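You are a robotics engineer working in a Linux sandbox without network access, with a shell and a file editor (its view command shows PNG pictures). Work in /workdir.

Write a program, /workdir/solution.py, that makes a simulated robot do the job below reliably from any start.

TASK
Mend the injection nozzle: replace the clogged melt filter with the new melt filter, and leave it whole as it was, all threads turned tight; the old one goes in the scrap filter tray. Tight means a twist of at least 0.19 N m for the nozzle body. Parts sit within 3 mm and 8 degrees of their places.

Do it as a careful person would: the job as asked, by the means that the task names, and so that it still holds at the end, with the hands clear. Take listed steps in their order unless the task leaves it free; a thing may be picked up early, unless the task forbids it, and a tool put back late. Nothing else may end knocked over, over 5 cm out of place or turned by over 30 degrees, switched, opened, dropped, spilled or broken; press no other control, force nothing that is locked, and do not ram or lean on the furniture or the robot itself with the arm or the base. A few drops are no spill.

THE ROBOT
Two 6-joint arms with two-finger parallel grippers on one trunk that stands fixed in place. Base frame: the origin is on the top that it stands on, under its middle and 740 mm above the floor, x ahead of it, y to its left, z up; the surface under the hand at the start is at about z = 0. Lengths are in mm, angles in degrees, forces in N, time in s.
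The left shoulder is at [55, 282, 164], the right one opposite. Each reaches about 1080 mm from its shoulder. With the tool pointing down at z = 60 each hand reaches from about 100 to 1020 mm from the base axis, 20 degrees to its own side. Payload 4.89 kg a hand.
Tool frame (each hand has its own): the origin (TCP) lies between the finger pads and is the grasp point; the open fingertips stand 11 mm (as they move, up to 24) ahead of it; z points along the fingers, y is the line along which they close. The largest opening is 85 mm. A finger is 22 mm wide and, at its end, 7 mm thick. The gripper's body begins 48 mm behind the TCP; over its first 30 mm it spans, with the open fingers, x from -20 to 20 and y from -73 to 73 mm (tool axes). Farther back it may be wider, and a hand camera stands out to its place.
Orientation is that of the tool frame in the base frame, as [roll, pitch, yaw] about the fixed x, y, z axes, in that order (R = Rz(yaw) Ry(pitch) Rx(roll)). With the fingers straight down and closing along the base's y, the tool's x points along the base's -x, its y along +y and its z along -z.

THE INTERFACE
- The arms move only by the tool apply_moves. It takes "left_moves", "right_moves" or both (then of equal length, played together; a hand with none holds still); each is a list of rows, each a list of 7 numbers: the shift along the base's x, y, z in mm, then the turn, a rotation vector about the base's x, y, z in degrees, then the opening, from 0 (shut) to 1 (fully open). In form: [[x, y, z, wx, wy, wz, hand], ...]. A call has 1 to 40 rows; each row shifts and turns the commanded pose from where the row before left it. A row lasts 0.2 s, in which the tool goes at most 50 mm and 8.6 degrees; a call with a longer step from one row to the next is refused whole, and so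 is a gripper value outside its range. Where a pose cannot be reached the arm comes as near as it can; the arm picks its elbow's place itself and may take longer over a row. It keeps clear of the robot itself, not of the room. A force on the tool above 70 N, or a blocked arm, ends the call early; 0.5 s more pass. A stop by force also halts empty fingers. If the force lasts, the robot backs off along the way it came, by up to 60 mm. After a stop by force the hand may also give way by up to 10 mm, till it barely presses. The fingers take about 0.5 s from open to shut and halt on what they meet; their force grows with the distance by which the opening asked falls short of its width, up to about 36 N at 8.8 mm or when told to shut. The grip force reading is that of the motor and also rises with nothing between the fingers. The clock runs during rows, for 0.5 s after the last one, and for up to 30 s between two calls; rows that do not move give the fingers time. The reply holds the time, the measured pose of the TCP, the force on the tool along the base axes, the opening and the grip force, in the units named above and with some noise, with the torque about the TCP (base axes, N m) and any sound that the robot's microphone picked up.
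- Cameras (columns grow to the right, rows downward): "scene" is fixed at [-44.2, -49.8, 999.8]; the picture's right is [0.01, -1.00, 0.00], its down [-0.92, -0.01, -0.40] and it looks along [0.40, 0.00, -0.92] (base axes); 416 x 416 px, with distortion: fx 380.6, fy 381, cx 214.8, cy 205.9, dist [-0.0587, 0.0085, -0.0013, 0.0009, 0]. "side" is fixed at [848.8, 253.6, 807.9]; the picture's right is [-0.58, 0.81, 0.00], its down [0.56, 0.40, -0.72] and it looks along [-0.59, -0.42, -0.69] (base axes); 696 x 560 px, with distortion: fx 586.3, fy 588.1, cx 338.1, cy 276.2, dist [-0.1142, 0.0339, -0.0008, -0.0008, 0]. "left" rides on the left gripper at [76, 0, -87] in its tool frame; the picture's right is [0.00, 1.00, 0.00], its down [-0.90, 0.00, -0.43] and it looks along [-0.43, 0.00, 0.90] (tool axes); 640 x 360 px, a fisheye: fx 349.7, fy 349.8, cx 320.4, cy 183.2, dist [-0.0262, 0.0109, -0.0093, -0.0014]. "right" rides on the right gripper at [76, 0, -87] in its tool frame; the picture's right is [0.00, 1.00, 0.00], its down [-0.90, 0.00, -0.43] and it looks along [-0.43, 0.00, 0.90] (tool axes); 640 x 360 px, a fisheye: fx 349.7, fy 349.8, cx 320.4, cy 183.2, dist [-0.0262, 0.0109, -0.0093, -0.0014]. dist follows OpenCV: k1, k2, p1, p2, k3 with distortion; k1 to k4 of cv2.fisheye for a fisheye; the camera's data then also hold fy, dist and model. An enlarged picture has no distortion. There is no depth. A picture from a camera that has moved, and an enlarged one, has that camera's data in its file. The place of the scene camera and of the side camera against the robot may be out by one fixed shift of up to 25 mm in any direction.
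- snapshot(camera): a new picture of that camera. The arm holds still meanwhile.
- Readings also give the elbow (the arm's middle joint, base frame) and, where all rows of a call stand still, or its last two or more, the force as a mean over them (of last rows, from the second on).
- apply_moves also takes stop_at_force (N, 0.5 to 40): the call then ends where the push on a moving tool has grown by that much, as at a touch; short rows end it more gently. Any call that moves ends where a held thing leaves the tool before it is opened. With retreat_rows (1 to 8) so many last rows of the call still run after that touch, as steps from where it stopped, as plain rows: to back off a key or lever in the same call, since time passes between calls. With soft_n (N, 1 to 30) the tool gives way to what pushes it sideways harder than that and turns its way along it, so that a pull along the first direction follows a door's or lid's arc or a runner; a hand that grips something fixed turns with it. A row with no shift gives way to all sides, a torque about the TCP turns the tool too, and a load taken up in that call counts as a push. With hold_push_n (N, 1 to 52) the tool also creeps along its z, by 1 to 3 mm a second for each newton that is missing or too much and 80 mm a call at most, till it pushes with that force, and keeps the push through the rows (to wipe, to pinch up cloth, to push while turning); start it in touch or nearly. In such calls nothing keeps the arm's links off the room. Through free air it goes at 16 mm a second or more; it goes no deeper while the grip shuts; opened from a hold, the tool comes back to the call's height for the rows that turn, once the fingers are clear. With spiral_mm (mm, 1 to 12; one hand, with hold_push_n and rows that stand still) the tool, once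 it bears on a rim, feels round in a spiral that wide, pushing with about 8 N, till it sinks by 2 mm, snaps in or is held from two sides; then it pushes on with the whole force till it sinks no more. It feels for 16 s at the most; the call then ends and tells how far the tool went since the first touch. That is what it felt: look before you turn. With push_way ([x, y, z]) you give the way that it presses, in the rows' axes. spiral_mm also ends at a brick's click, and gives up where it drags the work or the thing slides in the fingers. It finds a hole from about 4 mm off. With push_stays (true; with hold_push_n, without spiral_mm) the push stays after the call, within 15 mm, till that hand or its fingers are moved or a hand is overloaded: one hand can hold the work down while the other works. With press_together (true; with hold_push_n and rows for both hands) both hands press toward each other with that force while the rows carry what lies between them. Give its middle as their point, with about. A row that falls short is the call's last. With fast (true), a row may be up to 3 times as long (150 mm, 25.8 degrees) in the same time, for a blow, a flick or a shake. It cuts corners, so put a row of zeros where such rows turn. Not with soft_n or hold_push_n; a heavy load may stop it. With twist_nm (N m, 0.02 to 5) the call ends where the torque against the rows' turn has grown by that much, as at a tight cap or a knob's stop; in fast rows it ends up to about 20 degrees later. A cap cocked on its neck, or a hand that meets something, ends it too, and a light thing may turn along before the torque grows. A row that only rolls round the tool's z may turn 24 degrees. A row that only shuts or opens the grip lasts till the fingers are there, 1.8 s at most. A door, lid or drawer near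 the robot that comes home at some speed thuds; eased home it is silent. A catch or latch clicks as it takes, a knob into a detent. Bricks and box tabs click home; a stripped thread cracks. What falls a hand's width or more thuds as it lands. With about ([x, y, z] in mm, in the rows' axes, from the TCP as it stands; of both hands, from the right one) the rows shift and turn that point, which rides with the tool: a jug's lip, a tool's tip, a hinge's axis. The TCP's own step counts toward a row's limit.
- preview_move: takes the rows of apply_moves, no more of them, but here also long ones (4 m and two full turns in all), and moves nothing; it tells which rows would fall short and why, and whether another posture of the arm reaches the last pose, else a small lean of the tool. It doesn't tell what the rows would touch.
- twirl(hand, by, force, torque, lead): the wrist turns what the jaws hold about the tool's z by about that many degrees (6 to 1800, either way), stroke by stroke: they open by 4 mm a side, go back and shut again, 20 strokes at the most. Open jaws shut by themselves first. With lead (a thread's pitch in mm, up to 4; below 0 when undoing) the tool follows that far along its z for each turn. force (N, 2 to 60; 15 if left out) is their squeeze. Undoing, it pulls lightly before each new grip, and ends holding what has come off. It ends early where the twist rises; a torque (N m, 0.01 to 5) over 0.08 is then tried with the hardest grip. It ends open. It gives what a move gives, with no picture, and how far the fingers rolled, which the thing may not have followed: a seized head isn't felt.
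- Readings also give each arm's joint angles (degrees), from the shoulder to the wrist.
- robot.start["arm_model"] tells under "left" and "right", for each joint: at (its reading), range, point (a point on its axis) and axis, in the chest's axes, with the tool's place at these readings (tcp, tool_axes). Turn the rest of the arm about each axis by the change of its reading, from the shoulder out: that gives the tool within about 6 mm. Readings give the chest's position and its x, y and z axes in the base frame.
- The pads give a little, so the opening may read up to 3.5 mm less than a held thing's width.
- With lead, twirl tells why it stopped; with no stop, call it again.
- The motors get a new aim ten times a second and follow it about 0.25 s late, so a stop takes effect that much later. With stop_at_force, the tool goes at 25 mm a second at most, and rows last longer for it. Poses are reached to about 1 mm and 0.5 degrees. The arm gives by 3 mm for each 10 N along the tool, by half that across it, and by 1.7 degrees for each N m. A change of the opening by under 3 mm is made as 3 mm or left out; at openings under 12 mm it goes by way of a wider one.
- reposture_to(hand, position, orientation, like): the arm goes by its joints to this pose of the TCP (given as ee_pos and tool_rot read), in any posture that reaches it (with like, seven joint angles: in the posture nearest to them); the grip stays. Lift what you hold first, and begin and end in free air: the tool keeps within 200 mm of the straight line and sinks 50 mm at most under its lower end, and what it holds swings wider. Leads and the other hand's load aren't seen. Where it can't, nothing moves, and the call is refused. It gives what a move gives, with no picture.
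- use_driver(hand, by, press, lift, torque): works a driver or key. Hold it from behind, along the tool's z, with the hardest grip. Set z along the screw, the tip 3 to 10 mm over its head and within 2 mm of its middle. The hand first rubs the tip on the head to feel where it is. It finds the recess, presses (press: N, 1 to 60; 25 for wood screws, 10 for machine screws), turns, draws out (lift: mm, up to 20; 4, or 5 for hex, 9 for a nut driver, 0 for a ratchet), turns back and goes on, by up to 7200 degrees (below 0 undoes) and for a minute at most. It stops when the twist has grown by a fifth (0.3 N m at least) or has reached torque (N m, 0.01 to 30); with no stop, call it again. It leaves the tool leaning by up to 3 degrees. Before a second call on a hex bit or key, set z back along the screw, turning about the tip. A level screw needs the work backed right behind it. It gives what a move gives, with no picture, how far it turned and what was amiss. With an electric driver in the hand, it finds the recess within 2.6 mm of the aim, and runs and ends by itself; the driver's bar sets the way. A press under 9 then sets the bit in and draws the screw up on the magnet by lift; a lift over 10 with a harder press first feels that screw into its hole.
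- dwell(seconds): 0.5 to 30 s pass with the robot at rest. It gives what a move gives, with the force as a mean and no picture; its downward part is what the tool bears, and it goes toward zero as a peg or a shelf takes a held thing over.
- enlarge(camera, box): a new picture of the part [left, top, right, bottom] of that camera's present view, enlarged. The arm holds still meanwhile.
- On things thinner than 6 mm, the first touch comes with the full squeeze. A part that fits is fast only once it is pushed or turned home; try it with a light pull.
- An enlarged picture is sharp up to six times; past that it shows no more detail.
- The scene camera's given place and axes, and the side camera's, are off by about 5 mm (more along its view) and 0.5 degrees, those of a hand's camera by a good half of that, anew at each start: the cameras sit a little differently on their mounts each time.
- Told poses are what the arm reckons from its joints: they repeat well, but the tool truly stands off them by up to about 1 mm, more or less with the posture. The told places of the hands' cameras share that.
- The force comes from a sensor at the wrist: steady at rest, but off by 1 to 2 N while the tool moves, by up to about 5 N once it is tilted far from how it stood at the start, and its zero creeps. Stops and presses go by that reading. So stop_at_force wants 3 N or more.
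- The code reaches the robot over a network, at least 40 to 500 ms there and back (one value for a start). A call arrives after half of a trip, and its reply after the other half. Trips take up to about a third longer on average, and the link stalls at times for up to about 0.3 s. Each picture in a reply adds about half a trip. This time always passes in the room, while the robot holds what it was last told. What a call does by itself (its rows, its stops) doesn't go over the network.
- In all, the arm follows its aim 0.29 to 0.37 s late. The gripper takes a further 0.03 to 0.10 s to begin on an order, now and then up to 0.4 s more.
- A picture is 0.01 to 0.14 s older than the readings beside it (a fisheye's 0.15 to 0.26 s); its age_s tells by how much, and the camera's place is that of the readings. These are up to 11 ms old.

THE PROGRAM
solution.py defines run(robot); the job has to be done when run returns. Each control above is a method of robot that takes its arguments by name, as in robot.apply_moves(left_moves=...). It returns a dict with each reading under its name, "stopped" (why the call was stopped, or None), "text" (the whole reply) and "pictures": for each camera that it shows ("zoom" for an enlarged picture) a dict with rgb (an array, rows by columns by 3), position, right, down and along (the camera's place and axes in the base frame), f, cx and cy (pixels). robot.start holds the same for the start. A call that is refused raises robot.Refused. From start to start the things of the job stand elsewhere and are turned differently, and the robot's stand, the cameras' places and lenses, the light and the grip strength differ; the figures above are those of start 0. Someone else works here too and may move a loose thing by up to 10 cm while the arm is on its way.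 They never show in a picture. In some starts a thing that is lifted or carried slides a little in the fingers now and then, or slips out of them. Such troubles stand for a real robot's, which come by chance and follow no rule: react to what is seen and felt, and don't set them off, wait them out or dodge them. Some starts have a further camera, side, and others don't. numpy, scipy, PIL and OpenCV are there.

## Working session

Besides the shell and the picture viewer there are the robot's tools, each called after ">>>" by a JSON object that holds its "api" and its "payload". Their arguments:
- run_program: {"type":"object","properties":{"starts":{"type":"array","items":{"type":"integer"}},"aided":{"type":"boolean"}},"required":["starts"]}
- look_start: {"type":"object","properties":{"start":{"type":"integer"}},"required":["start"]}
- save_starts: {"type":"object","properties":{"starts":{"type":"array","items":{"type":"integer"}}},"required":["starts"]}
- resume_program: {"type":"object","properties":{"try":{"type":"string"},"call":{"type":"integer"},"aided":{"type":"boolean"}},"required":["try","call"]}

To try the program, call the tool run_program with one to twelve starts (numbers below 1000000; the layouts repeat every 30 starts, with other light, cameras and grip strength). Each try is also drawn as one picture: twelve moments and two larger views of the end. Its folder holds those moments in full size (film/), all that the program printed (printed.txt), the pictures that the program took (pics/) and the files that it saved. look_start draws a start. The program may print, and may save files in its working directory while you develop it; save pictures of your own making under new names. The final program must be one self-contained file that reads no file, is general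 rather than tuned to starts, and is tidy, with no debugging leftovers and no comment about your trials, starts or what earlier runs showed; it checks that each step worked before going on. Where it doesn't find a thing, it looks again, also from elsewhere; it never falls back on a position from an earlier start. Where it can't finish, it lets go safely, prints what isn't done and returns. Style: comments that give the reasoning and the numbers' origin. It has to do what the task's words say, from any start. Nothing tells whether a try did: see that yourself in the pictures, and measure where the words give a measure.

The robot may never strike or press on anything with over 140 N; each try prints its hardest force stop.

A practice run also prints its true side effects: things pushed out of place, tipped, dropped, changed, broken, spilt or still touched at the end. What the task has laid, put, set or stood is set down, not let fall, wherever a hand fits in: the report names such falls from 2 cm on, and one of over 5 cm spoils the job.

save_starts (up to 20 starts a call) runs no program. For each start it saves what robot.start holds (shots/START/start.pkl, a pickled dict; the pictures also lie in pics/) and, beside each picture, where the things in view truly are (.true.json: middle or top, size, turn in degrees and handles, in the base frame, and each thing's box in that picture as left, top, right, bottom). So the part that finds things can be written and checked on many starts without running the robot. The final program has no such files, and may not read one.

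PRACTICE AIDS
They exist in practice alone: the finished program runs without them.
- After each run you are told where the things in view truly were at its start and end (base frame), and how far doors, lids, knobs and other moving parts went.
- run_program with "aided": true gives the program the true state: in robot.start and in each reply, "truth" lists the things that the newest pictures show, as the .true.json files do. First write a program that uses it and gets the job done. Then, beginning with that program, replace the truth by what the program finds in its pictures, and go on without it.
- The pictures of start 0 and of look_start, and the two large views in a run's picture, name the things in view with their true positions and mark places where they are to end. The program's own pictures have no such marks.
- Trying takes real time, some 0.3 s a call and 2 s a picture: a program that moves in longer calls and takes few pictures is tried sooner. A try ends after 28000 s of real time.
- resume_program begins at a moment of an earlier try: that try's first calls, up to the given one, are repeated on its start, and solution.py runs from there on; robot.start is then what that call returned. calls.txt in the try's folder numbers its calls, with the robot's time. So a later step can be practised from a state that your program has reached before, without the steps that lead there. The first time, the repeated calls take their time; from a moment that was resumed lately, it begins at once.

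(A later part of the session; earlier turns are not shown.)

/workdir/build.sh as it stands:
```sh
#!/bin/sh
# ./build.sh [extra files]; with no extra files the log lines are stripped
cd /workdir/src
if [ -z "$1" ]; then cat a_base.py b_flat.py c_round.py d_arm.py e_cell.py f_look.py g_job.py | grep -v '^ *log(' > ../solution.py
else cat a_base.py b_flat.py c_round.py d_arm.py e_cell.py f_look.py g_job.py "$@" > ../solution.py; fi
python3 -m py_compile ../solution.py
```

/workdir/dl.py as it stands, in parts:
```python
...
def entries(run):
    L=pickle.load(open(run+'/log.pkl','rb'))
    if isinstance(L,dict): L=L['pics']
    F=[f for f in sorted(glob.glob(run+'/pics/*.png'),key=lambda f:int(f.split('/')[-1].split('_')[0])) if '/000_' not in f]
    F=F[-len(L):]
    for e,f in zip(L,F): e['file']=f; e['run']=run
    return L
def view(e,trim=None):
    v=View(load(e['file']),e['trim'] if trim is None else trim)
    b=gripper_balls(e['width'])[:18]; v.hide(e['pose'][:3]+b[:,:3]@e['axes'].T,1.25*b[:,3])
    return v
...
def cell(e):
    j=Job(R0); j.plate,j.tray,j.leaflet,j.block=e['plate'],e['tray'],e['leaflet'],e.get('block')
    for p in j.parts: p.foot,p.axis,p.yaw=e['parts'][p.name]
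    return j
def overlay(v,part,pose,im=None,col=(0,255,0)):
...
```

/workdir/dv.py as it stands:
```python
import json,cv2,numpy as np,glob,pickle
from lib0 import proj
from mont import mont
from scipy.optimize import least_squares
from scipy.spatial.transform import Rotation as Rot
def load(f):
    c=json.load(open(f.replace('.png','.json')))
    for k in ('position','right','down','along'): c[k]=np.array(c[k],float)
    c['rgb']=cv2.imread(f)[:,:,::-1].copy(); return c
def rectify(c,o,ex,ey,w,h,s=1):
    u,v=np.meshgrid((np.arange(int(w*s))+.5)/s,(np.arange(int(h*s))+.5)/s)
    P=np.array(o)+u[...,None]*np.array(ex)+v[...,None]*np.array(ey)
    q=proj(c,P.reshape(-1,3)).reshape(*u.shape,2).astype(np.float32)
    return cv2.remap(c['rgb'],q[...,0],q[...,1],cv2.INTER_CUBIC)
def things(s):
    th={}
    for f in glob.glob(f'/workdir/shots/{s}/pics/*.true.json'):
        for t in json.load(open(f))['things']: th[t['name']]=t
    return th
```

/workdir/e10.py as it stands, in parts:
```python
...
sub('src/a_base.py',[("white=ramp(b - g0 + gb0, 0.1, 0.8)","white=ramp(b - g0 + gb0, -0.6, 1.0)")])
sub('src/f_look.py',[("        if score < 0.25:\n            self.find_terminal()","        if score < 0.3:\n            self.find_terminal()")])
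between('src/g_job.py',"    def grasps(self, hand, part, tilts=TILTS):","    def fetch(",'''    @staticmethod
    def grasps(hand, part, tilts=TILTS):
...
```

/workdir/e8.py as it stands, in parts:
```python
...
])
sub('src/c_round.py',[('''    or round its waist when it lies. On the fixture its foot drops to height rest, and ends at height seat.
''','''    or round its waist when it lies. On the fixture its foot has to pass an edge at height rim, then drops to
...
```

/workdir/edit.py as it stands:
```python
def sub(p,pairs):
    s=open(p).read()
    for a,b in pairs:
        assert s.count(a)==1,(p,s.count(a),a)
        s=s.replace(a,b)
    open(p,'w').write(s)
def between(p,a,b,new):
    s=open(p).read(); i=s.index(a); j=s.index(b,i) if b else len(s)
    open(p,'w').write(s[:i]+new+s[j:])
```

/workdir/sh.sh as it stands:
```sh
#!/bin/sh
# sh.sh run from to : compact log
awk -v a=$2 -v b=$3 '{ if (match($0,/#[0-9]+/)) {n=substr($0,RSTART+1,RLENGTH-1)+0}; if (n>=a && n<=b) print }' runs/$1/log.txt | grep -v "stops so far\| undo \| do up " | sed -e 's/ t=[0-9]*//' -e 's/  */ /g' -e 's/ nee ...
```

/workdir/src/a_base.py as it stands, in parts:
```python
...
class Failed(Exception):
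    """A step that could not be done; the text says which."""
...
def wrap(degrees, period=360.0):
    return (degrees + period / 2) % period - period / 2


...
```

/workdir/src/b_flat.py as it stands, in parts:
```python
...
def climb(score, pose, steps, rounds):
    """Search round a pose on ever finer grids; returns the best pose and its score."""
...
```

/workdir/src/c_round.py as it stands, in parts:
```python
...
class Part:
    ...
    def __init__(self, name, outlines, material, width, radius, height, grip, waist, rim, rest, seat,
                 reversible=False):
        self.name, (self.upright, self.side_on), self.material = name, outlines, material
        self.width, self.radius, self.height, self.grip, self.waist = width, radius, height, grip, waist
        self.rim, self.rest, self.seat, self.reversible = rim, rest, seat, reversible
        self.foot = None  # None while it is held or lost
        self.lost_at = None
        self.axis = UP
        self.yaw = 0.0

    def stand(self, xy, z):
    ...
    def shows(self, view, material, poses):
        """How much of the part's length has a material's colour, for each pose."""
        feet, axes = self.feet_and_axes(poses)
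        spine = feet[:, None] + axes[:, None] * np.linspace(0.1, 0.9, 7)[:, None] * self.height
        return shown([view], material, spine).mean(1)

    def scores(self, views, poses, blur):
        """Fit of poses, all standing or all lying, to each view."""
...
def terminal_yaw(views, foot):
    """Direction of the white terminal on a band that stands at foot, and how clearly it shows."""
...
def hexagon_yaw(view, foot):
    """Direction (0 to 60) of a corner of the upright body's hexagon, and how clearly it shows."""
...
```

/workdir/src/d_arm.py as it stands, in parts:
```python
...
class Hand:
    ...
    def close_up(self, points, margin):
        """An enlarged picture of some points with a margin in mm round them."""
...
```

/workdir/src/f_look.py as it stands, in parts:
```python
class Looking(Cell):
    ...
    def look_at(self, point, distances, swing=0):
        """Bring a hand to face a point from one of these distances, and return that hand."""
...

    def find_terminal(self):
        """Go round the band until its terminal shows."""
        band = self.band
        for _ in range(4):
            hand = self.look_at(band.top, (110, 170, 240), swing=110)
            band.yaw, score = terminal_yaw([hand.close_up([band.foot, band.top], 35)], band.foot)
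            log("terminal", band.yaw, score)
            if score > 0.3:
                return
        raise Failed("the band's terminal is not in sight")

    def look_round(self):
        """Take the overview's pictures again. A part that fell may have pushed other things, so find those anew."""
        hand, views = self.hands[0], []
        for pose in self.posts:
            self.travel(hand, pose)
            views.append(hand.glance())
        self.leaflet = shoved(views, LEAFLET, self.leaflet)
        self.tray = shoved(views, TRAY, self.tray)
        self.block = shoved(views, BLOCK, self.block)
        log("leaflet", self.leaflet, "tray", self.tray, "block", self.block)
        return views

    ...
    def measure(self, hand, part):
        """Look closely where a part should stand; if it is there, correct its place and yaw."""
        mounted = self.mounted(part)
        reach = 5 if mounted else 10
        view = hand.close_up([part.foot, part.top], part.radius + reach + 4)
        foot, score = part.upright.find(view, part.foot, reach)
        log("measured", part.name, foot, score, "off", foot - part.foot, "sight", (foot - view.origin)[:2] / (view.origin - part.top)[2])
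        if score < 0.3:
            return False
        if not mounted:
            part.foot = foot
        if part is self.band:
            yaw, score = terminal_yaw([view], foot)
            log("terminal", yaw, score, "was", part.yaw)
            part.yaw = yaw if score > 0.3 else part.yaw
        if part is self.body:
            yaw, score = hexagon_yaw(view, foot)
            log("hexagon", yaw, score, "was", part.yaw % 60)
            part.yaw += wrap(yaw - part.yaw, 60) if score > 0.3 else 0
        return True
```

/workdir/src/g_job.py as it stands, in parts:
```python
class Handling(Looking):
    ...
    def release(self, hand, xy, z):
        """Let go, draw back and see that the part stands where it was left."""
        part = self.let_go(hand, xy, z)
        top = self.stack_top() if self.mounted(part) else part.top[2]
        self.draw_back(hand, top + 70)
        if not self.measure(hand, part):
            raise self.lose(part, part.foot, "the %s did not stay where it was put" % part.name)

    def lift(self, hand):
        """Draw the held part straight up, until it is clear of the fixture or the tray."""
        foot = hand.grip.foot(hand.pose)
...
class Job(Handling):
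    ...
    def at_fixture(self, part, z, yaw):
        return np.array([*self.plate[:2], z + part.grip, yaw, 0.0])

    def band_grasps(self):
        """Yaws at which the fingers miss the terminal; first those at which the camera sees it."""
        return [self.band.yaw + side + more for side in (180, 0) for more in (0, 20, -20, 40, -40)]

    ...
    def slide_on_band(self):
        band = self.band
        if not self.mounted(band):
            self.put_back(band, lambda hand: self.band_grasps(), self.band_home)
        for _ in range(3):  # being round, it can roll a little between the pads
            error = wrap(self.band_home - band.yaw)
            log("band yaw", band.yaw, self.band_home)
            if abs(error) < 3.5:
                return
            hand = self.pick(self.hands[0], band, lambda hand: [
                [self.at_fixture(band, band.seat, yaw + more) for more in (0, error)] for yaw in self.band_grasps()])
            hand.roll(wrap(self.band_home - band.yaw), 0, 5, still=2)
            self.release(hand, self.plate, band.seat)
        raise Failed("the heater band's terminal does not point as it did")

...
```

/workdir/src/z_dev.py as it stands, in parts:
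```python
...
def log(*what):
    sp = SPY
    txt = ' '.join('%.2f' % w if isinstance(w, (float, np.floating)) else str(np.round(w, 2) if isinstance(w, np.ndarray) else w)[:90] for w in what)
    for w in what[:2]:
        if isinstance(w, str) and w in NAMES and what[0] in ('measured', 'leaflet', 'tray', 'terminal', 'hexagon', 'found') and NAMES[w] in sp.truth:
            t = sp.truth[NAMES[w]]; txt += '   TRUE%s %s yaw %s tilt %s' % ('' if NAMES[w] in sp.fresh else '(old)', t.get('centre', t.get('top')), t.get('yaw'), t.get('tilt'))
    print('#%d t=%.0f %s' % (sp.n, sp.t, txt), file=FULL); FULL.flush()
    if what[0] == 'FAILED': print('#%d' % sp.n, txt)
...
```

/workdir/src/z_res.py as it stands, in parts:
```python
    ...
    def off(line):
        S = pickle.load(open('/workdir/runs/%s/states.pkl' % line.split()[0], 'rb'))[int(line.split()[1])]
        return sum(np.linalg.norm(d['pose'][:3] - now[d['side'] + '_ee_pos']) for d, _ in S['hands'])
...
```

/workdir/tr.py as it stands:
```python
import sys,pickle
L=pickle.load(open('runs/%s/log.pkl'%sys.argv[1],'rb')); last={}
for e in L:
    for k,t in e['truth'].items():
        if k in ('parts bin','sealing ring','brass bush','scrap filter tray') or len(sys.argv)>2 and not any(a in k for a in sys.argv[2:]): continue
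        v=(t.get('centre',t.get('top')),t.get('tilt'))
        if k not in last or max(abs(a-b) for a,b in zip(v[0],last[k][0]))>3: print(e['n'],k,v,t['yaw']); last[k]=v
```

```bash
cd /workdir && ./sh.sh 041_start37 225 260 t | head -60; ./sh.sh 040_start125 0 160 | head -50
```

```text
#227 measured heater band [848.2 188.8 62. ] 0.58 off [-0.9 0.5 0. ] TRUE [847, 191, 78] yaw -126 tilt 0
#227 terminal 171.00 0.30 was 0.91 TRUE [847, 191, 78] yaw -126 tilt 0
#227 band yaw 171.00 1.00
#228 travel left [849.1 188.3 200. 11. 0. ] room 12.00
#231 measured heater band [849. 188.4 62. ] 0.56 off [-0.1 0.1 0. ] TRUE [847, 191, 78] yaw -126 tilt 0
#231 terminal 148.00 0.41 was 171.00 TRUE [847, 191, 78] yaw -126 tilt 0
#232 travel left [849.1 188.3 200. -52. 0. ] room 12.00
#235 measured heater band [848.9 188.3 62. ] 0.53 off [-0.2 0. 0. ] TRUE [847, 191, 78] yaw -126 tilt 0
#235 terminal 143.00 0.54 was 148.00 TRUE [847, 191, 78] yaw -126 tilt 0
#240 took heater band 41.50 [ 0.8 0.2 0.4 -0.3 0.1] [6.8 0.1 0.8]
 #241 apply_moves ['left hand out of reach, approached as far as the arm can: row 28 (row 28: joint 6 at its end (1 is at the shoulder); short by 1 mm
#242 FAILED slide_on_band there is no room for the left arm
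#242 band yaw 12.80 1.00
#243 travel left [ 849.1 188.3 200. -147.2 0. ] room 8.00
#246 measured heater band [848.5 187.9 62. ] 0.57 off [-0.6 -0.4 0. ] TRUE [852, 190, 78] yaw 103 tilt 0
#246 terminal 13.00 0.75 was 12.80 TRUE [852, 190, 78] yaw 103 tilt 0
#249 took heater band 41.90 [ 0.2 -0.2 1. -0. -0.1] [0.2 0. 0.9]
#253 measured heater band [848.4 188.2 62. ] 0.56 off [-0.8 -0.1 0. ] TRUE [853, 190, 78] yaw 91 tilt 0
#253 terminal 2.00 0.74 was 0.70 TRUE [853, 190, 78] yaw 91 tilt 0
#253 band yaw 2.00 1.00
#253 STEP stand_clear
#253 travel left [530. 286. 440. -0. 0.] room 12.00
END calls 255 real 372 cpu 23 MB 261
#87 STEP scrap_old_filter
#89 lifted clogged filter [ 2.4 0. -0.2] 17.60 None
#89 parking clogged filter [ 879.6 -63.8 45.1 -135.1 40. ]
#93 lowered clogged filter -0.30 [ 879.7 -64.1 43.8 -135.2 40. ] [2.5 0.2 1.2] 17.60 True
#96 measured clogged filter [877.5 -66. 0. ] 0.64 off [-2.5 -2.2 0. ] TRUE [878, -64, 23] yaw 60 tilt 0
#100 measured clogged filter [878. -65.5 0. ] 0.69 off [0.5 0.5 0. ] TRUE [878, -64, 23] yaw 60 tilt 0
#103 took clogged filter 17.60 [ 0.4 0.2 -0.7 0.3 -0.2] [ 2.4 -0.4 0.9]
#104 lifted clogged filter [ 2. -0.1 -0.2] 17.60 None
#107 tray [987.5 36.5 112.5] 0.45 known [987.5 41.5 112.5] 0.45 TRUE [988, 38, 4] yaw 112 tilt None
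#109 lowered clogged filter -0.00 [ 974. 35.7 46.3 -131.3 39.9] [ 2.2 -0.1 1.6] 17.60 True
#112 measured clogged filter [973.4 35. 4. ] 0.64 off [-0.4 -0.5 0. ] TRUE [974, 37, 27] yaw 64 tilt 0
#112 STEP fit_new_filter
#116 measured new filter [718.9 412.8 0. ] 0.54 off [-0.4 -0.1 0. ] TRUE [719, 412, 23] yaw 17 tilt 0
#119 took new filter 17.60 [-0.5 -0.1 0.2 -0.1 -0.1] [-0.2 -0.3 0.4]
#120 lifted new filter [-0.1 -0.6 -1. ] 17.60 None
#125 lowered new filter -0.20 [849.5 190.8 85. -7.2 -0.1] [ 0.1 -0.9 1.6] 17.60 True
#128 measured new filter [849.2 192.2 42. ] 0.56 off [-0.8 0.6 0. ] TRUE [850, 191, 65] yaw 0 tilt 0
#128 STEP screw_on_body
#132 measured nozzle body [759.6 282.3 0. ] 0.67 off [0.1 0.5 0. ] TRUE [760, 281, 45] yaw 136 tilt 0
#132 hexagon 47.00 0.58 was 46.00 TRUE [760, 281, 45] yaw 136 tilt 0
#137 took nozzle body 34.70 [-0.5 0.2 0.1 0.1 0. ] [-0.6 -1.6 0.4]
#138 lifted nozzle body [-0.3 -0.6 -4.9] 34.70 None
#143 lowered nozzle body 10.00 [849.9 191.8 119.1 -52.5 -0.3] [ 0.3 -0.5 -0.7] 34.70 True
 #144 apply_moves ['the left tool went since the first touch: [-0.6, -0.8, -9.6]']
 #144 STOP stopped in row 10 (left hand): it sank and bears again, or is held from two sides; the commanded pose is now the measured one
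#144 spiral 0.40 [-0.3 -1.1 0.4 0.2 -0.3] [-0.1 -0.8 -1.7]
#147 measured nozzle body [849.9 191.6 46. ] 0.68 off [-0.1 0. 0. ] TRUE [850, 190, 91] yaw 84 tilt 0
#147 hexagon 54.50 0.53 was 54.70 TRUE [850, 190, 91] yaw 84 tilt 0
#151 measured nozzle body [849.9 190.8 46. ] 0.70 off [-0.1 -0.8 0. ] TRUE [850, 190, 91] yaw 84 tilt 0
#151 hexagon 54.00 0.67 was 54.50 TRUE [850, 190, 91] yaw 84 tilt 0
#154 took nozzle body 34.40 [-1. -0.6 0.1 -0.1 0.2] [-2. -3.2 0.9]
#159 took nozzle body 34.70 [-0.4 -0.8 0.7 0.1 -0. ] [-2.2 -2.4 0.7]
```

```bash
cd /workdir && ./sh.sh 041_start37 76 227 | grep -i "band\|terminal\|STEP" | head -60; ./sh.sh 030_start37 0 76 | grep -i "band\|terminal\|STEP"
```

```text
#76 STEP take_off_body
#85 STEP scrap_old_filter
#102 STEP fit_new_filter
#118 STEP screw_on_body
#167 STEP slide_on_band
#175 took heater band 42.50 [-0.2 0.4 2. -0. -0.3] [0.9 0.3 4.1]
#176 lifted heater band [ 1.2 -0.4 -1.9] 42.50 None
#196 found heater band [736.5 356.1 20. 336. 0.3] 0.52 TRUE [738, 359, 20] yaw -114 tilt 90
#203 took heater band 41.90 [-0.1 0.4 3.2 -0.1 0.6] [2.4 2.2 8.1]
#204 lifted heater band [ 2.3 1.4 -0.7] 41.90 None
#204 parking heater band [754.4 348.7 30.7 155.7 -44.4]
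#208 lowered heater band 2.56 [753.8 349.3 32.3 155.8 -44.3] [0.4 0.9 1.7] 41.90 True
#211 measured heater band [744. 352.8 0. ] 0.56 off [ 0.5 -1.1 0. ] TRUE [745, 356, 16] yaw -155 tilt 0
#211 terminal 36.00 0.00 was -28.39 TRUE [745, 356, 16] yaw -155 tilt 0
#215 measured heater band [746. 351.9 0. ] 0.59 off [ 2. -0.9 0. ] TRUE [745, 356, 16] yaw -155 tilt 0
#215 terminal 241.00 0.00 was -28.39 TRUE [745, 356, 16] yaw -155 tilt 0
#218 took heater band 42.80 [0.1 0.1 0.4 0.1 0.3] [0.4 0.5 0.5]
#219 lifted heater band [ 0.7 -0.3 0. ] 42.80 None
#224 lowered heater band 0.40 [849.9 188.7 88.8 141. 0.2] [1.7 0.5 1.8] 42.80 True
#227 measured heater band [848.2 188.8 62. ] 0.58 off [-0.9 0.5 0. ] TRUE [847, 191, 78] yaw -126 tilt 0
#227 terminal 171.00 0.30 was 0.91 TRUE [847, 191, 78] yaw -126 tilt 0
#227 band yaw 171.00 1.00
#0 STEP survey
#21 terminal 0.00 0.45 TRUE [853, 190, 78] yaw 90 tilt 0
#27 STEP take_off_band
#31 measured heater band [849.4 188.4 62. ] 0.56 off [0.2 0.1 0. ] TRUE [853, 190, 78] yaw 90 tilt 0
#31 terminal 1.00 0.88 was 0.00 TRUE [853, 190, 78] yaw 90 tilt 0
#34 took heater band 42.50 [-0.1 -0. 0.6 0.2 0.1] [0.7 0.3 0.1]
#35 lifted heater band [ 0.6 -0.1 -1.4] 42.50 None
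#35 parking heater band [ 939. 293.3 27.6 -149.5 0.1]
#37 LETGO heater band [921.4 272.8 88.5] 0.00
#37 FAILED take_off_band the heater band left the fingers
#49 found heater band [855.9 318.2 21.1 5. -0.6] 0.47 TRUE [857, 322, 20] yaw -85 tilt 90
#49 STEP take_off_body
```

```bash
cd /workdir && cat > e11.py <<'E'
from edit import *
between('src/f_look.py',"    def find_terminal(self):","    def look_round(self):",'''    def find_terminal(self):
        """Go round the band until its terminal shows whole; half hidden, it seems up to 30 degrees off."""
        band, looks = self.band, []
        for swing in (110, 220, 110, 60):
            hand = self.look_at(band.top, (110, 170, 240), swing)
            looks.append(terminal_yaw([hand.close_up([band.foot, band.top], 35)], band.foot))
            band.yaw, band.yaw_score = max(looks, key=lambda look: look[1])
            log("terminal", *looks[-1])
            if band.yaw_score > 0.45:
                return
        if band.yaw_score < 0.3:
            raise Failed("the band's terminal is not in sight")

''')
between('src/f_look.py',"        if part is self.band:\n            yaw, score = terminal_yaw([view], foot)",None,'''        if part is self.band:
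            yaw, part.yaw_score = terminal_yaw([view], foot)
            log("terminal", yaw, part.yaw_score, "was", part.yaw)
            part.yaw = yaw if part.yaw_score > 0.45 else part.yaw
        if part is self.body:
            yaw, part.yaw_score = hexagon_yaw(view, foot)
            log("hexagon", yaw, part.yaw_score, "was", part.yaw % 60)
            part.yaw += wrap(yaw - part.yaw, 60) if part.yaw_score > 0.3 else 0
        return True
''')
sub('src/c_round.py',[("        self.yaw = 0.0\n","        self.yaw, self.yaw_score = 0.0, 0.0  # the score tells how well the yaw showed at the last look\n")])
sub('src/g_job.py',[('''"the %s did not stay where it was put" % part.name)
''','''"the %s did not stay where it was put" % part.name)
        if part is self.band and part.yaw_score < 0.45:
            self.find_terminal()
'''),
("""                [self.at_fixture(band, band.seat, yaw + more) for more in (0, error)] for yaw in self.band_grasps()])""",
"""                [self.at_fixture(band, band.seat, yaw + more) for more in np.linspace(0, error, 13)]
                for yaw in self.band_grasps()])""")])
E
python3 e11.py && grep -h "terminal" runs/029_*/log.txt runs/030_*/log.txt | awk '{print $5}' | sort -n | awk '{printf "%s ",$1}'; echo; grep -c . runs/029_*/log.txt | head -3
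```

```text
0.00 0.02 0.05 0.06 0.14 0.31 0.33 0.36 0.37 0.37 0.39 0.41 0.41 0.44 0.44 0.44 0.45 0.45 0.46 0.47 0.48 0.48 0.48 0.48 0.49 0.49 0.50 0.51 0.51 0.52 0.52 0.53 0.53 0.53 0.54 0.54 0.55 0.56 0.56 0.56 0.59 0.60 0.61 0.64 0.65 0.65 0.66 0.66 0.67 0.67 0.68 0.70 0.70 0.70 0.70 0.71 0.71 0.72 0.72 0.72 0.74 0.74 0.75 0.75 0.76 0.76 0.76 0.77 0.77 0.77 0.78 0.78 0.79 0.79 0.79 0.80 0.80 0.80 0.81 0.81 0.81 0.82 0.82 0.82 0.82 0.83 0.83 0.83 0.83 0.83 0.83 0.83 0.84 0.84 0.84 0.85 0.85 0.86 0.86 0.86 0.87 0.88 0.88 0.88 0.89 0.89 0.90 0.90 0.90 0.91 0.91 0.92 0.93 0.94 0.95 0.96 0.97 0.98 0.98 0.98 
runs/029_start120/log.txt:105
runs/029_start121/log.txt:106
runs/029_start122/log.txt:108
```

```bash
cd /workdir && ./build.sh z_dev.py z_drop.py && cat fakeall.py | head -30; cat summ2.py
```

```text
import sys
sys.argv,args=sys.argv[:1],sys.argv[1:]
import fake
for n in range(int(args[0]),30,2): fake.one(n)
import sys,glob,re
for d in sorted(sum((glob.glob('runs/%s*'%a) for a in sys.argv[1:]),[])):
    L=open(d+'/log.txt').read().split('\n')
    print('==',d,L[-2][:60])
    out=[]
    for l in L:
        if re.search('FAILED|leant|out of reach|Error|left the tool|thud|crack|force on the tool',l): print('    ',l[:200])
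        m=re.search(r'lowered (\w+ \w+) (-?[\d.]+)',l)
        if m: out.append('%s %.1f'%(m[1][:2],float(m[2])))
        m=re.search(r'spiral (-?[\d.]+)',l)
        if m: out.append('sp %.1f'%float(m[1]))
        m=re.search(r'(tight|band yaw) (.*)',l)
        if m and 'FAILED' not in l: out.append(m[0])
    print('   ',', '.join(out))
    sc={}
    for l in L:
        m=re.search(r'(measured|found) (\w+ \w+) \[.*?\] (-?[\d.]+)',l)
        if m: sc.setdefault(m[1][0]+':'+m[2][:2],[]).append(float(m[3]))
    rooms=[float(m[1]) for l in L if (m:=re.search(r' room (-?[\d.]+)',l))]
    print('    min scores',{k:min(v) for k,v in sc.items()},'min room',min(rooms) if rooms else None)
```

>>> {"api": "run_program", "payload": {"starts": [65,67,71,72,73,74,75,78,85,89,62,69], "aided": true}}

```text
start 65: the program ran to its end; ended at 706 s after 338 calls; force stops 0; side effects: none; picture: runs/043_start65/film.png
truly, at the start (base frame, mm): new melt filter middle [719.0, 412.0, 23.0], turned 17.0 degrees; heater band middle [853.0, 190.0, 78.0], turned 90.0 degrees; nozzle body middle [850.0, 190.0, 85.0], turned 90.0 degrees; scrap top [988.0, 38.0, 4.0], turned 112.0 degrees; nozzle leaflet middle [626.0, 151.0, 133.0], turned 110.0 degrees; brass bush middle [574.0, -290.0, 15.0], turned 0.0 degrees; parts bin middle [500.0, -330.0, 60.0], turned 91.0 degrees; brass bush middle [576.0, -329.0, 15.0], turned 0.0 degrees; filter block middle [860.0, 390.0, 9.0], turned 90.0 degrees; brass bush middle [576.0, -371.0, 15.0], turned 0.0 degrees; brass bush middle [524.0, -372.0, 15.0], turned 0.0 degrees
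truly, at the end (base frame, mm): new melt filter middle [850.0, 190.0, 65.0], turned -6.0 degrees; heater band middle [852.0, 190.0, 78.0], turned 92.0 degrees; nozzle body middle [850.0, 190.0, 85.0], turned 28.0 degrees; clogged melt filter middle [988.0, 37.0, 27.0], turned 65.0 degrees; scrap top [988.0, 38.0, 4.0], turned 112.0 degrees; nozzle leaflet middle [622.0, 140.0, 133.0], turned 112.0 degrees; parts bin middle [500.0, -330.0, 60.0], turned 91.0 degrees; brass bush middle [574.0, -290.0, 15.0], turned 0.0 degrees; brass bush middle [576.0, -329.0, 15.0], turned 0.0 degrees; brass bush middle [524.0, -372.0, 15.0], turned 0.0 degrees; brass bush middle [576.0, -371.0, 15.0], turned 0.0 degrees
#69 FAILED take_off_body the nozzle body left the fingers
#111 FAILED scrap_old_filter the clogged filter left the fingers
#150 FAILED fit_new_filter the new filter left the fingers
#283 FAILED slide_on_band the heater band left the fingers

start 67: the program ran to its end; ended at 766 s after 311 calls; force stops 0; side effects: none; picture: runs/043_start67/film.png
truly, at the start (base frame, mm): new melt filter middle [826.0, 111.0, 23.0], turned 125.0 degrees; heater band middle [853.0, 190.0, 78.0], turned 90.0 degrees; nozzle body middle [850.0, 190.0, 85.0], turned 90.0 degrees; scrap top [852.0, -90.0, 4.0], turned 81.0 degrees; nozzle leaflet middle [639.0, 73.0, 133.0], turned 101.0 degrees; parts bin middle [500.0, -330.0, 60.0], turned 91.0 degrees
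truly, at the end (base frame, mm): new melt filter middle [851.0, 199.0, 75.0], turned 119.0 degrees; heater band middle [778.0, 311.0, 16.0], turned 101.0 degrees; nozzle body middle [926.0, 295.0, 45.0], turned 132.0 degrees; clogged melt filter middle [839.0, -55.0, 27.0], turned -121.0 degrees; scrap top [852.0, -90.0, 4.0], turned 81.0 degrees; scrap filter tray middle [852.0, -90.0, 13.0], turned 81.0 degrees; nozzle leaflet middle [639.0, 73.0, 133.0], turned 101.0 degrees; brass bush middle [574.0, -290.0, 15.0], turned 0.0 degrees; brass bush middle [576.0, -329.0, 15.0], turned 0.0 degrees; brass bush middle [576.0, -371.0, 15.0], turned 0.0 degrees; parts bin middle [500.0, -330.0, 60.0], turned 91.0 degrees; brass bush middle [524.0, -372.0, 15.0], turned 0.0 degrees
#87 FAILED scrap_old_filter the clogged filter left the fingers
#150 FAILED fit_new_filter the new filter left the fingers
#310 FAILED fit_new_filter the new filter is not in sight
Stopped because the new filter is not in sight. Not done: put the new filter in; screw the nozzle body on tight; put the heater band back; take the hands clear.

start 71: the program ran to its end; ended at 618 s after 299 calls; force stops 0; side effects: none; picture: runs/043_start71/film.png
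truly, at the start (base frame, mm): new melt filter middle [930.0, 169.0, 23.0], turned -81.0 degrees; heater band middle [853.0, 190.0, 78.0], turned 90.0 degrees; nozzle body middle [850.0, 190.0, 85.0], turned 90.0 degrees; scrap top [958.0, -23.0, 4.0], turned 100.0 degrees; nozzle leaflet middle [582.0, 279.0, 133.0], turned 76.0 degrees; parts bin middle [500.0, -330.0, 60.0], turned 91.0 degrees; brass bush middle [574.0, -290.0, 15.0], turned 0.0 degrees; brass bush middle [576.0, -329.0, 15.0], turned 0.0 degrees; brass bush middle [524.0, -372.0, 15.0], turned 0.0 degrees; brass bush middle [576.0, -371.0, 15.0], turned 0.0 degrees
truly, at the end (base frame, mm): new melt filter middle [850.0, 190.0, 65.0], turned 23.0 degrees; heater band middle [764.0, 99.0, 16.0], turned 80.0 degrees; nozzle body middle [746.0, 192.0, 45.0], turned -49.0 degrees; clogged melt filter middle [952.0, -31.0, 13.0], turned 0.0 degrees; scrap top [958.0, -24.0, 4.0], turned 100.0 degrees; nozzle leaflet middle [582.0, 279.0, 133.0], turned 76.0 degrees; filter block middle [860.0, 390.0, 9.0], turned 90.0 degrees; scrap filter tray middle [958.0, -24.0, 13.0], turned 100.0 degrees; parts bin middle [500.0, -330.0, 60.0], turned 91.0 degrees; brass bush middle [574.0, -290.0, 15.0], turned 0.0 degrees; brass bush middle [576.0, -329.0, 15.0], turned 0.0 degrees; brass bush middle [524.0, -372.0, 15.0], turned 0.0 degrees; brass bush middle [576.0, -371.0, 15.0], turned 0.0 degrees
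#37 FAILED take_off_band the heater band left the fingers
#91 FAILED take_off_body the nozzle body left the fingers
#109 FAILED take_off_body the nozzle body left the fingers
#145 FAILED scrap_old_filter the clogged filter left the fingers
#174 FAILED fit_new_filter the new filter left the fingers
#264 FAILED screw_on_body the nozzle body does not go home
#269 FAILED screw_on_body something is in the way under the nozzle body
#274 FAILED screw_on_body something is in the way under the nozzle body
#279 FAILED screw_on_body something is in the way under the nozzle body
#284 FAILED screw_on_body something is in the way under the nozzle body
#288 FAILED screw_on_body the left arm did not get where it was sent (it fell short)
#292 FAILED screw_on_body the left arm did not get where it was sent (it fell short)
#296 FAILED screw_on_body the left arm did not get where it was sent (it fell short)
Stopped because the left arm did not get where it was sent (it fell short). Not done: screw the nozzle body on tight; put the heater band back; take the hands clear.

start 72: the program ran to its end; ended at 535 s after 257 calls; force stops 0; side effects: none; picture: runs/043_start72/film.png
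truly, at the start (base frame, mm): new melt filter middle [834.0, 259.0, 23.0], turned 36.0 degrees; heater band middle [753.0, 190.0, 78.0], turned 90.0 degrees; nozzle body middle [750.0, 190.0, 85.0], turned 90.0 degrees; scrap top [749.0, -64.0, 4.0], turned 116.0 degrees; nozzle leaflet middle [474.0, 278.0, 133.0], turned 102.0 degrees; scrap filter tray middle [749.0, -64.0, 13.0], turned 116.0 degrees; brass bush middle [474.0, -290.0, 15.0], turned 0.0 degrees; brass bush middle [476.0, -329.0, 15.0], turned 0.0 degrees; parts bin middle [400.0, -330.0, 60.0], turned 91.0 degrees; brass bush middle [476.0, -371.0, 15.0], turned 0.0 degrees; brass bush middle [424.0, -372.0, 15.0], turned 0.0 degrees
truly, at the end (base frame, mm): new melt filter middle [816.0, 126.0, 9.0], turned -73.0 degrees; heater band middle [648.0, 280.0, 16.0], turned 96.0 degrees; nozzle body middle [840.0, 97.0, 45.0], turned 102.0 degrees; clogged melt filter middle [750.0, -67.0, 27.0], turned 74.0 degrees; scrap top [750.0, -64.0, 4.0], turned 116.0 degrees; scrap filter tray middle [750.0, -64.0, 13.0], turned 116.0 degrees; filter block middle [760.0, 390.0, 9.0], turned 90.0 degrees; nozzle leaflet middle [474.0, 278.0, 133.0], turned 102.0 degrees; parts bin middle [400.0, -330.0, 60.0], turned 91.0 degrees; brass bush middle [474.0, -290.0, 15.0], turned 0.0 degrees; brass bush middle [476.0, -329.0, 15.0], turned 0.0 degrees; brass bush middle [476.0, -371.0, 15.0], turned 0.0 degrees; brass bush middle [424.0, -372.0, 15.0], turned 0.0 degrees
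#35 FAILED take_off_band the heater band left the fingers
#88 FAILED take_off_body the nozzle body left the fingers
#128 FAILED scrap_old_filter the clogged filter left the fingers
#181 FAILED fit_new_filter the new filter did not stay where it was put
#210 FAILED fit_new_filter the new filter is not where it was
#240 FAILED fit_new_filter the new filter is not where it was
#256 FAILED fit_new_filter neither hand reaches the new filter
#256 FAILED fit_new_filter neither hand reaches the new filter
#256 FAILED fit_new_filter neither hand reaches the new filter
#256 FAILED fit_new_filter neither hand reaches the new filter
#256 FAILED fit_new_filter neither hand reaches the new filter
Stopped because neither hand reaches the new filter. Not done: put the new filter in; screw the nozzle body on tight; put the heater band back; take the hands clear.

start 73: the program ran to its end; ended at 418 s after 190 calls; force stops 0; side effects: none; picture: runs/043_start73/film.png
truly, at the start (base frame, mm): new melt filter middle [949.0, 191.0, 23.0], turned 92.0 degrees; heater band middle [853.0, 190.0, 78.0], turned 90.0 degrees; nozzle body middle [850.0, 190.0, 85.0], turned 90.0 degrees; scrap top [1003.0, 43.0, 4.0], turned 110.0 degrees; parts bin middle [500.0, -330.0, 60.0], turned 91.0 degrees; brass bush middle [574.0, -290.0, 15.0], turned 0.0 degrees; brass bush middle [576.0, -329.0, 15.0], turned 0.0 degrees; brass bush middle [524.0, -372.0, 15.0], turned 0.0 degrees; brass bush middle [576.0, -371.0, 15.0], turned 0.0 degrees; nozzle leaflet middle [681.0, 102.0, 133.0], turned 84.0 degrees
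truly, at the end (base frame, mm): new melt filter middle [949.0, 100.0, 9.0], turned -71.0 degrees; heater band middle [943.0, 324.0, 16.0], turned 100.0 degrees; nozzle body middle [775.0, 400.0, 45.0], turned 148.0 degrees; clogged melt filter middle [1005.0, 50.0, 13.0], turned -108.0 degrees; scrap top [1008.0, 35.0, 4.0], turned 109.0 degrees; scrap filter tray middle [1008.0, 35.0, 13.0], turned 109.0 degrees; nozzle leaflet middle [681.0, 102.0, 133.0], turned 84.0 degrees; filter block middle [860.0, 390.0, 9.0], turned 90.0 degrees; parts bin middle [500.0, -330.0, 60.0], turned 91.0 degrees; brass bush middle [574.0, -290.0, 15.0], turned 0.0 degrees; brass bush middle [576.0, -329.0, 15.0], turned 0.0 degrees; brass bush middle [524.0, -372.0, 15.0], turned 0.0 degrees; brass bush middle [576.0, -371.0, 15.0], turned 0.0 degrees
#88 FAILED scrap_old_filter the clogged filter left the fingers
#117 FAILED fit_new_filter the new filter left the fingers
#142 FAILED fit_new_filter the new filter is not where it was
#167 FAILED fit_new_filter the new filter is not where it was
#189 FAILED fit_new_filter neither hand reaches the new filter
#189 FAILED fit_new_filter neither hand reaches the new filter
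#189 FAILED fit_new_filter neither hand reaches the new filter
#189 FAILED fit_new_filter neither hand reaches the new filter
#189 FAILED fit_new_filter neither hand reaches the new filter
Stopped because neither hand reaches the new filter. Not done: put the new filter in; screw the nozzle body on tight; put the heater band back; take the hands clear.

start 74: the program ran to its end; ended at 469 s after 232 calls; force stops 0; side effects: none; picture: runs/043_start74/film.png
truly, at the start (base frame, mm): new melt filter middle [93.0, -154.0, 23.0], turned 7.0 degrees; heater band middle [197.0, 10.0, 78.0], turned -90.0 degrees; nozzle body middle [200.0, 10.0, 85.0], turned -90.0 degrees; scrap top [162.0, 212.0, 4.0], turned -85.0 degrees; nozzle leaflet middle [474.0, 15.0, 133.0], turned -70.0 degrees; brass bush middle [476.0, 490.0, 15.0], turned -180.0 degrees; parts bin middle [550.0, 530.0, 60.0], turned -89.0 degrees; brass bush middle [474.0, 529.0, 15.0], turned -180.0 degrees
truly, at the end (base frame, mm): new melt filter middle [200.0, 10.0, 65.0], turned -17.0 degrees; heater band middle [198.0, 10.0, 78.0], turned -91.0 degrees; nozzle body middle [200.0, 10.0, 85.0], turned -90.0 degrees; clogged melt filter middle [164.0, 193.0, 27.0], turned -70.0 degrees; scrap top [162.0, 212.0, 4.0], turned -85.0 degrees; parts bin middle [550.0, -510.0, 60.0], turned -89.0 degrees; sealing ring middle [490.0, -536.0, 8.0], turned -180.0 degrees
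#39 FAILED take_off_band the heater band left the fingers
#117 FAILED fit_new_filter the new filter left the fingers

start 75: the program ran to its end; ended at 513 s after 225 calls; force stops 0; side effects: none; picture: runs/043_start75/film.png
truly, at the start (base frame, mm): new melt filter middle [856.0, 92.0, 23.0], turned 145.0 degrees; heater band middle [853.0, 190.0, 78.0], turned 90.0 degrees; nozzle body middle [850.0, 190.0, 85.0], turned 90.0 degrees; scrap top [869.0, -53.0, 4.0], turned 94.0 degrees; nozzle leaflet middle [669.0, 132.0, 133.0], turned 93.0 degrees; parts bin middle [500.0, -330.0, 60.0], turned 91.0 degrees; brass bush middle [574.0, -290.0, 15.0], turned 0.0 degrees; brass bush middle [576.0, -329.0, 15.0], turned 0.0 degrees; brass bush middle [524.0, -372.0, 15.0], turned 0.0 degrees; brass bush middle [576.0, -371.0, 15.0], turned 0.0 degrees
truly, at the end (base frame, mm): 
#39 FAILED take_off_band the heater band left the fingers
#83 FAILED take_off_body the nozzle body left the fingers
#111 FAILED scrap_old_filter the clogged filter left the fingers
#180 FAILED fit_new_filter the new filter left the fingers
#209 FAILED fit_new_filter there is no room for the right arm
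#211 FAILED fit_new_filter there is no room for the right arm
#213 FAILED fit_new_filter there is no room for the right arm
#215 FAILED fit_new_filter there is no room for the right arm
#217 FAILED fit_new_filter there is no room for the right arm
#219 FAILED fit_new_filter there is no room for the right arm
#221 FAILED fit_new_filter there is no room for the right arm
Stopped because there is no room for the right arm. Not done: put the new filter in; screw the nozzle body on tight; put the heater band back; take the hands clear.

start 78: the program ran to its end; ended at 742 s after 374 calls; force stops 0; side effects: none; picture: runs/043_start78/film.png
truly, at the start (base frame, mm): new melt filter middle [194.0, -137.0, 23.0], turned 80.0 degrees; heater band middle [197.0, -40.0, 78.0], turned -90.0 degrees; nozzle body middle [200.0, -40.0, 85.0], turned -90.0 degrees; scrap top [66.0, 177.0, 4.0], turned -62.0 degrees; nozzle leaflet middle [366.0, -1.0, 133.0], turned -85.0 degrees; parts bin middle [550.0, -560.0, 60.0], turned -89.0 degrees; parts bin middle [550.0, 480.0, 60.0], turned -89.0 degrees
truly, at the end (base frame, mm): new melt filter middle [200.0, -40.0, 65.0], turned 87.0 degrees; heater band middle [197.0, -40.0, 78.0], turned -85.0 degrees; nozzle body middle [200.0, -40.0, 85.0], turned -94.0 degrees; clogged melt filter middle [150.0, 274.0, 9.0], turned -113.0 degrees; scrap top [49.0, 181.0, 4.0], turned -66.0 degrees; parts bin middle [550.0, 480.0, 60.0], turned -89.0 degrees
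#37 FAILED take_off_band the heater band left the fingers
#93 FAILED take_off_body the nozzle body left the fingers
#122 FAILED scrap_old_filter the clogged filter left the fingers
#188 FAILED screw_on_body the nozzle body is not where it was
#211 FAILED screw_on_body the nozzle body is not where it was
#335 FAILED slide_on_band the heater band is not where it was

start 85: the program ran to its end; ended at 678 s after 326 calls; force stops 0; side effects: none; picture: runs/043_start85/film.png
truly, at the start (base frame, mm): new melt filter middle [222.0, -380.0, 23.0], turned 105.0 degrees; heater band middle [297.0, -140.0, 78.0], turned -90.0 degrees; nozzle body middle [300.0, -140.0, 85.0], turned -90.0 degrees; scrap top [213.0, 97.0, 4.0], turned -102.0 degrees; filter block middle [290.0, -340.0, 9.0], turned -90.0 degrees; nozzle leaflet middle [494.0, -180.0, 133.0], turned -78.0 degrees; sealing ring middle [591.0, -632.0, 8.0], turned -180.0 degrees; sealing ring middle [590.0, -686.0, 8.0], turned -180.0 degrees; parts bin middle [650.0, -660.0, 60.0], turned -89.0 degrees
truly, at the end (base frame, mm): new melt filter middle [300.0, -140.0, 65.0], turned 120.0 degrees; heater band middle [297.0, -140.0, 78.0], turned -91.0 degrees; nozzle body middle [300.0, -140.0, 85.0], turned 29.0 degrees; clogged melt filter middle [216.0, 96.0, 27.0], turned -130.0 degrees; scrap top [213.0, 96.0, 4.0], turned -102.0 degrees; parts bin middle [650.0, 380.0, 60.0], turned -89.0 degrees; brass bush middle [574.0, 379.0, 15.0], turned -180.0 degrees; brass bush middle [574.0, 421.0, 15.0], turned -180.0 degrees
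#37 FAILED take_off_band the heater band left the fingers
#110 FAILED scrap_old_filter the clogged filter left the fingers
#217 FAILED screw_on_body the nozzle body left the fingers

start 89: the program ran to its end; ended at 444 s after 227 calls; force stops 0; side effects: none; picture: runs/043_start89/film.png
truly, at the start (base frame, mm): new melt filter middle [281.0, -237.0, 23.0], turned -164.0 degrees; heater band middle [247.0, -140.0, 78.0], turned -90.0 degrees; nozzle body middle [250.0, -140.0, 85.0], turned -90.0 degrees; scrap top [156.0, 62.0, 4.0], turned -126.0 degrees; nozzle leaflet middle [422.0, -89.0, 133.0], turned -93.0 degrees; sealing ring middle [541.0, -632.0, 8.0], turned 180.0 degrees; parts bin middle [600.0, -660.0, 60.0], turned -89.0 degrees; sealing ring middle [539.0, -686.0, 8.0], turned 180.0 degrees; sealing ring middle [601.0, -631.0, 8.0], turned 180.0 degrees; filter block middle [240.0, -340.0, 9.0], turned -90.0 degrees; sealing ring middle [599.0, -688.0, 8.0], turned 180.0 degrees
truly, at the end (base frame, mm): new melt filter middle [250.0, -140.0, 65.0], turned -162.0 degrees; heater band middle [247.0, -140.0, 78.0], turned -90.0 degrees; nozzle body middle [250.0, -140.0, 85.0], turned -98.0 degrees; clogged melt filter middle [158.0, 61.0, 27.0], turned -86.0 degrees; scrap top [156.0, 62.0, 4.0], turned -126.0 degrees; parts bin middle [600.0, 380.0, 60.0], turned -89.0 degrees; nozzle leaflet middle [422.0, -89.0, 133.0], turned -93.0 degrees; brass bush middle [526.0, 340.0, 15.0], turned 180.0 degrees; brass bush middle [524.0, 379.0, 15.0], turned 180.0 degrees; brass bush middle [524.0, 420.0, 15.0], turned 180.0 degrees; brass bush middle [576.0, 422.0, 15.0], turned 180.0 degrees
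#37 FAILED take_off_band the heater band left the fingers
#141 FAILED screw_on_body the nozzle body left the fingers

start 62: the program ran to its end; ended at 409 s after 211 calls; force stops 0; side effects: none; picture: runs/043_start62/film.png
truly, at the start (base frame, mm): new melt filter middle [147.0, -33.0, 23.0], turned 106.0 degrees; heater band middle [247.0, 10.0, 78.0], turned -90.0 degrees; nozzle body middle [250.0, 10.0, 85.0], turned -90.0 degrees; scrap top [163.0, 179.0, 4.0], turned -86.0 degrees; brass bush middle [526.0, 490.0, 15.0], turned 180.0 degrees; nozzle leaflet middle [452.0, 36.0, 133.0], turned -100.0 degrees; parts bin middle [600.0, 530.0, 60.0], turned -89.0 degrees; brass bush middle [524.0, 529.0, 15.0], turned 180.0 degrees; brass bush middle [524.0, 570.0, 15.0], turned 180.0 degrees; brass bush middle [576.0, 572.0, 15.0], turned 180.0 degrees
truly, at the end (base frame, mm): new melt filter middle [250.0, 10.0, 65.0], turned 121.0 degrees; heater band middle [247.0, 10.0, 78.0], turned -90.0 degrees; nozzle body middle [250.0, 10.0, 85.0], turned -87.0 degrees; clogged melt filter middle [165.0, 180.0, 27.0], turned -78.0 degrees; scrap top [163.0, 179.0, 4.0], turned -86.0 degrees; nozzle leaflet middle [452.0, 36.0, 133.0], turned -100.0 degrees
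#35 FAILED take_off_band the heater band left the fingers
#102 FAILED scrap_old_filter the clogged filter left the fingers

start 69: the program ran to its end; ended at 626 s after 272 calls; force stops 0; side effects: none; picture: runs/043_start69/film.png
truly, at the start (base frame, mm): new melt filter middle [260.0, -89.0, 23.0], turned 106.0 degrees; heater band middle [297.0, 10.0, 78.0], turned -90.0 degrees; nozzle body middle [300.0, 10.0, 85.0], turned -90.0 degrees; scrap top [178.0, 130.0, 4.0], turned -94.0 degrees; nozzle leaflet middle [503.0, 136.0, 133.0], turned -81.0 degrees; filter block middle [290.0, -190.0, 9.0], turned -90.0 degrees
truly, at the end (base frame, mm): new melt filter middle [300.0, 10.0, 65.0], turned 118.0 degrees; heater band middle [298.0, 10.0, 78.0], turned -90.0 degrees; nozzle body middle [300.0, 10.0, 85.0], turned -151.0 degrees; clogged melt filter middle [179.0, 130.0, 27.0], turned 4.0 degrees; scrap top [178.0, 130.0, 4.0], turned -94.0 degrees; nozzle leaflet middle [503.0, 136.0, 133.0], turned -81.0 degrees
#35 FAILED take_off_band the heater band left the fingers
#108 FAILED scrap_old_filter the clogged filter left the fingers
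```

```bash
cd /workdir; ./sh.sh 043_start67 140 311 | head -70; python3 tr.py 043_start67 "new melt filter" | tail -12
```

```text
#140 measured new filter [834.6 115.2 0. ] 0.64 off [7.6 3.5 0. ] TRUE [834, 115, 23] yaw 130 tilt 0
#144 measured new filter [834.6 115.4 0. ] 0.68 off [0. 0.2 0. ] TRUE [834, 115, 23] yaw 130 tilt 0
#147 took new filter 17.70 [-0. 0.3 1. 0.1 0. ] [0. 0.7 0.7]
#148 lifted new filter [ 0.3 0.3 -0.7] 17.70 None
#150 LETGO new filter [851.1 191.3 76.1] 0.00
#150 FAILED fit_new_filter the new filter left the fingers
#158 found new filter [853.5 186.1 46.9 0. 90. ] 0.21 TRUE [851, 199, 75] yaw 119 tilt 31
#158 burnt 0.02
#167 leaflet [640. 75.5 100. ] tray [851.2 -91.9 82.5] block [861.2 388.1 90. ] TRUE [639, 73, 133] yaw 101 tilt 0
#167 candidates [830.2 223.6 41. 0. 90. 0.2] [863.2 160.6 41. 0. 90. 0.2] [1004.2 208.6 23. 0. 90. 0.1]
#173 found new filter [842. 211.9 41.9 22.4 -0.6] 0.19 TRUE [851, 199, 75] yaw 119 tilt 31
#173 burnt 0.00
#179 found new filter [856.3 172.9 39. 211. 0.1] 0.20 TRUE [851, 199, 75] yaw 119 tilt 31
#179 burnt 0.00
#186 found new filter [1022.8 226.6 23.5 0. 90. ] 0.01 TRUE [851, 199, 75] yaw 119 tilt 31
#186 burnt 0.00
#190 candidates [758.2 -52.4 9. 270. 0. 0.2] [821.2 -70.4 23. 0. 90. 0.2] [863.2 238.6 35. 0. 90. 0.2]
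#196 found new filter [751.5 -40.3 -10.7 100. 50. ] 0.11 TRUE [851, 199, 75] yaw 119 tilt 31
#196 burnt 0.00
#203 found new filter [840.4 -55. 28.3 0. 90. ] 0.54 TRUE [851, 199, 75] yaw 119 tilt 31
#203 burnt 1.00
#209 found new filter [847.4 227.1 19.9 0. 90. ] 0.14 TRUE [851, 199, 75] yaw 119 tilt 31
#209 burnt 0.00
#212 candidates [662.2 295.6 9. 165. 0. 0.3] [887.2 157.6 35. 0. 90. 0.3]
#218 found new filter [673.5 284.8 -1.6 191. 3.8] 0.19 TRUE [851, 199, 75] yaw 119 tilt 31
#218 burnt 0.00
#224 found new filter [868.9 151.4 33.7 0. 90. ] 0.15 TRUE [851, 199, 75] yaw 119 tilt 31
#224 burnt 0.00
#228 candidates [959.2 163.6 23. 0. 90. 0.3] [983.2 145.6 23. 0. 90. 0.2]
#235 found new filter [979.8 144.1 22.8 0. 90. ] 0.02 TRUE [851, 199, 75] yaw 119 tilt 31
#235 burnt 0.00
#241 found new filter [964.4 154.8 22.7 0. 90. ] 0.02 TRUE [851, 199, 75] yaw 119 tilt 31
#241 burnt 0.00
#245 candidates
#248 candidates
#251 candidates [806.2 172.6 23. 0. 90. 0.2] [ 893.2 -160.4 9. 75. 0. 0.2]
#257 found new filter [825. 155.1 27.6 0. 90. ] 0.12 TRUE [851, 199, 75] yaw 119 tilt 31
#257 burnt 0.00
#263 found new filter [ 879.6 -146.9 1.5 0. 90. ] 0.14 TRUE [851, 199, 75] yaw 119 tilt 31
#263 burnt 0.00
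#266 candidates [803.2 232.6 23. 0. 90. 0.2]
#272 found new filter [824.4 228.1 29.3 0. 90. ] 0.12 TRUE [851, 199, 75] yaw 119 tilt 31
#272 burnt 0.00
#275 candidates [866.2 124.6 9. 0. 0. 0.2]
#281 found new filter [883.5 137.1 -11.4 0. 90. ] 0.19 TRUE [851, 199, 75] yaw 119 tilt 31
#281 burnt 0.00
#284 candidates [833.2 -34.4 23. 0. 90. 0.3] [890.2 -43.4 23. 0. 90. 0.3]
#291 found new filter [840.3 -54.4 28. 0. 90. ] 0.59 TRUE [851, 199, 75] yaw 119 tilt 31
#291 burnt 1.00
#298 found new filter [892.7 -42. 6.7 0. 90. ] 0.20 TRUE [851, 199, 75] yaw 119 tilt 31
#298 burnt 0.00
#302 candidates [ 818.2 -109.4 23. 0. 90. 0.3]
#310 found new filter [ 803.2 -120.6 10.7 81.6 1.8] 0.13 TRUE [851, 199, 75] yaw 119 tilt 31
#310 burnt 0.00
#310 FAILED fit_new_filter the new filter is not in sight
END calls 311 real 1015 cpu 181 MB 322
3 new melt filter ([826.0, 111.0, 23.0], 0) 125.0
120 new melt filter ([834.0, 115.0, 23.0], 0) 130.0
155 new melt filter ([851.0, 199.0, 75.0], 31) 119.0
```

```bash
cd /workdir && cat > t17.py <<'E'
from dl import *
L=entries('runs/043_start67')
E=[e for e in L if 150<e['n']<=158]
print([(e['n'],e['name'],e['pose']) for e in E])
V=[view(e) for e in E if e['name']=='enlarge']
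j=cell(E[-1]); p=j.new
ims=[]
true=np.array([851,199,75,90+0,59.])
for tow in (29,90,119):
  true[3]=tow; print(tow,p.scores(V,true[None],0.5).T)
pose=true.copy(); pose[3]=90
for step, blur in ((2.5, 1.6), (1.5, 1.0), (0.8, 0.5), (0.8, 0.5), (0.4, 0.3)):
    pose, s = climb(lambda poses: p.scores(V, poses, blur).mean(0), pose, np.array([1, 1, 1, 2,2]) * step, 1); print(pose,s)
print(p.scores(V,pose[None],.3).T,[p.shows(v,'foreign',pose[None]) for v in V])
cv2.imwrite('v/a.png',np.hstack([cv2.resize(overlay(v,p,pose),(600,600)) for v in V]))
E
python3 t17.py
```

```text
[(155, 'enlarge', array([851.1, 190.3, 205.7,  98.1,  -0.2])), (158, 'enlarge', array([851.3, 190.3, 204.7, -51.6,  -0.1]))]
29 [[-0.   -0.01]]
90 [[0.11 0.11]]
119 [[ 0.13 -0.01]]
[848.5 199.   77.5  90.   64. ] 0.2529218403130879
[850.  200.5  77.5  84.   61. ] 0.2797204635279343
[850.  199.7  78.3  80.8  57.8] 0.2447166148388874
[849.2 199.7  78.3  77.6  57.8] 0.27285122212727764
[849.6 199.7  77.5  77.6  57. ] 0.2850930478328557
[[0.26 0.31]] [array([0.82], dtype=float32), array([0.54], dtype=float32)]
```

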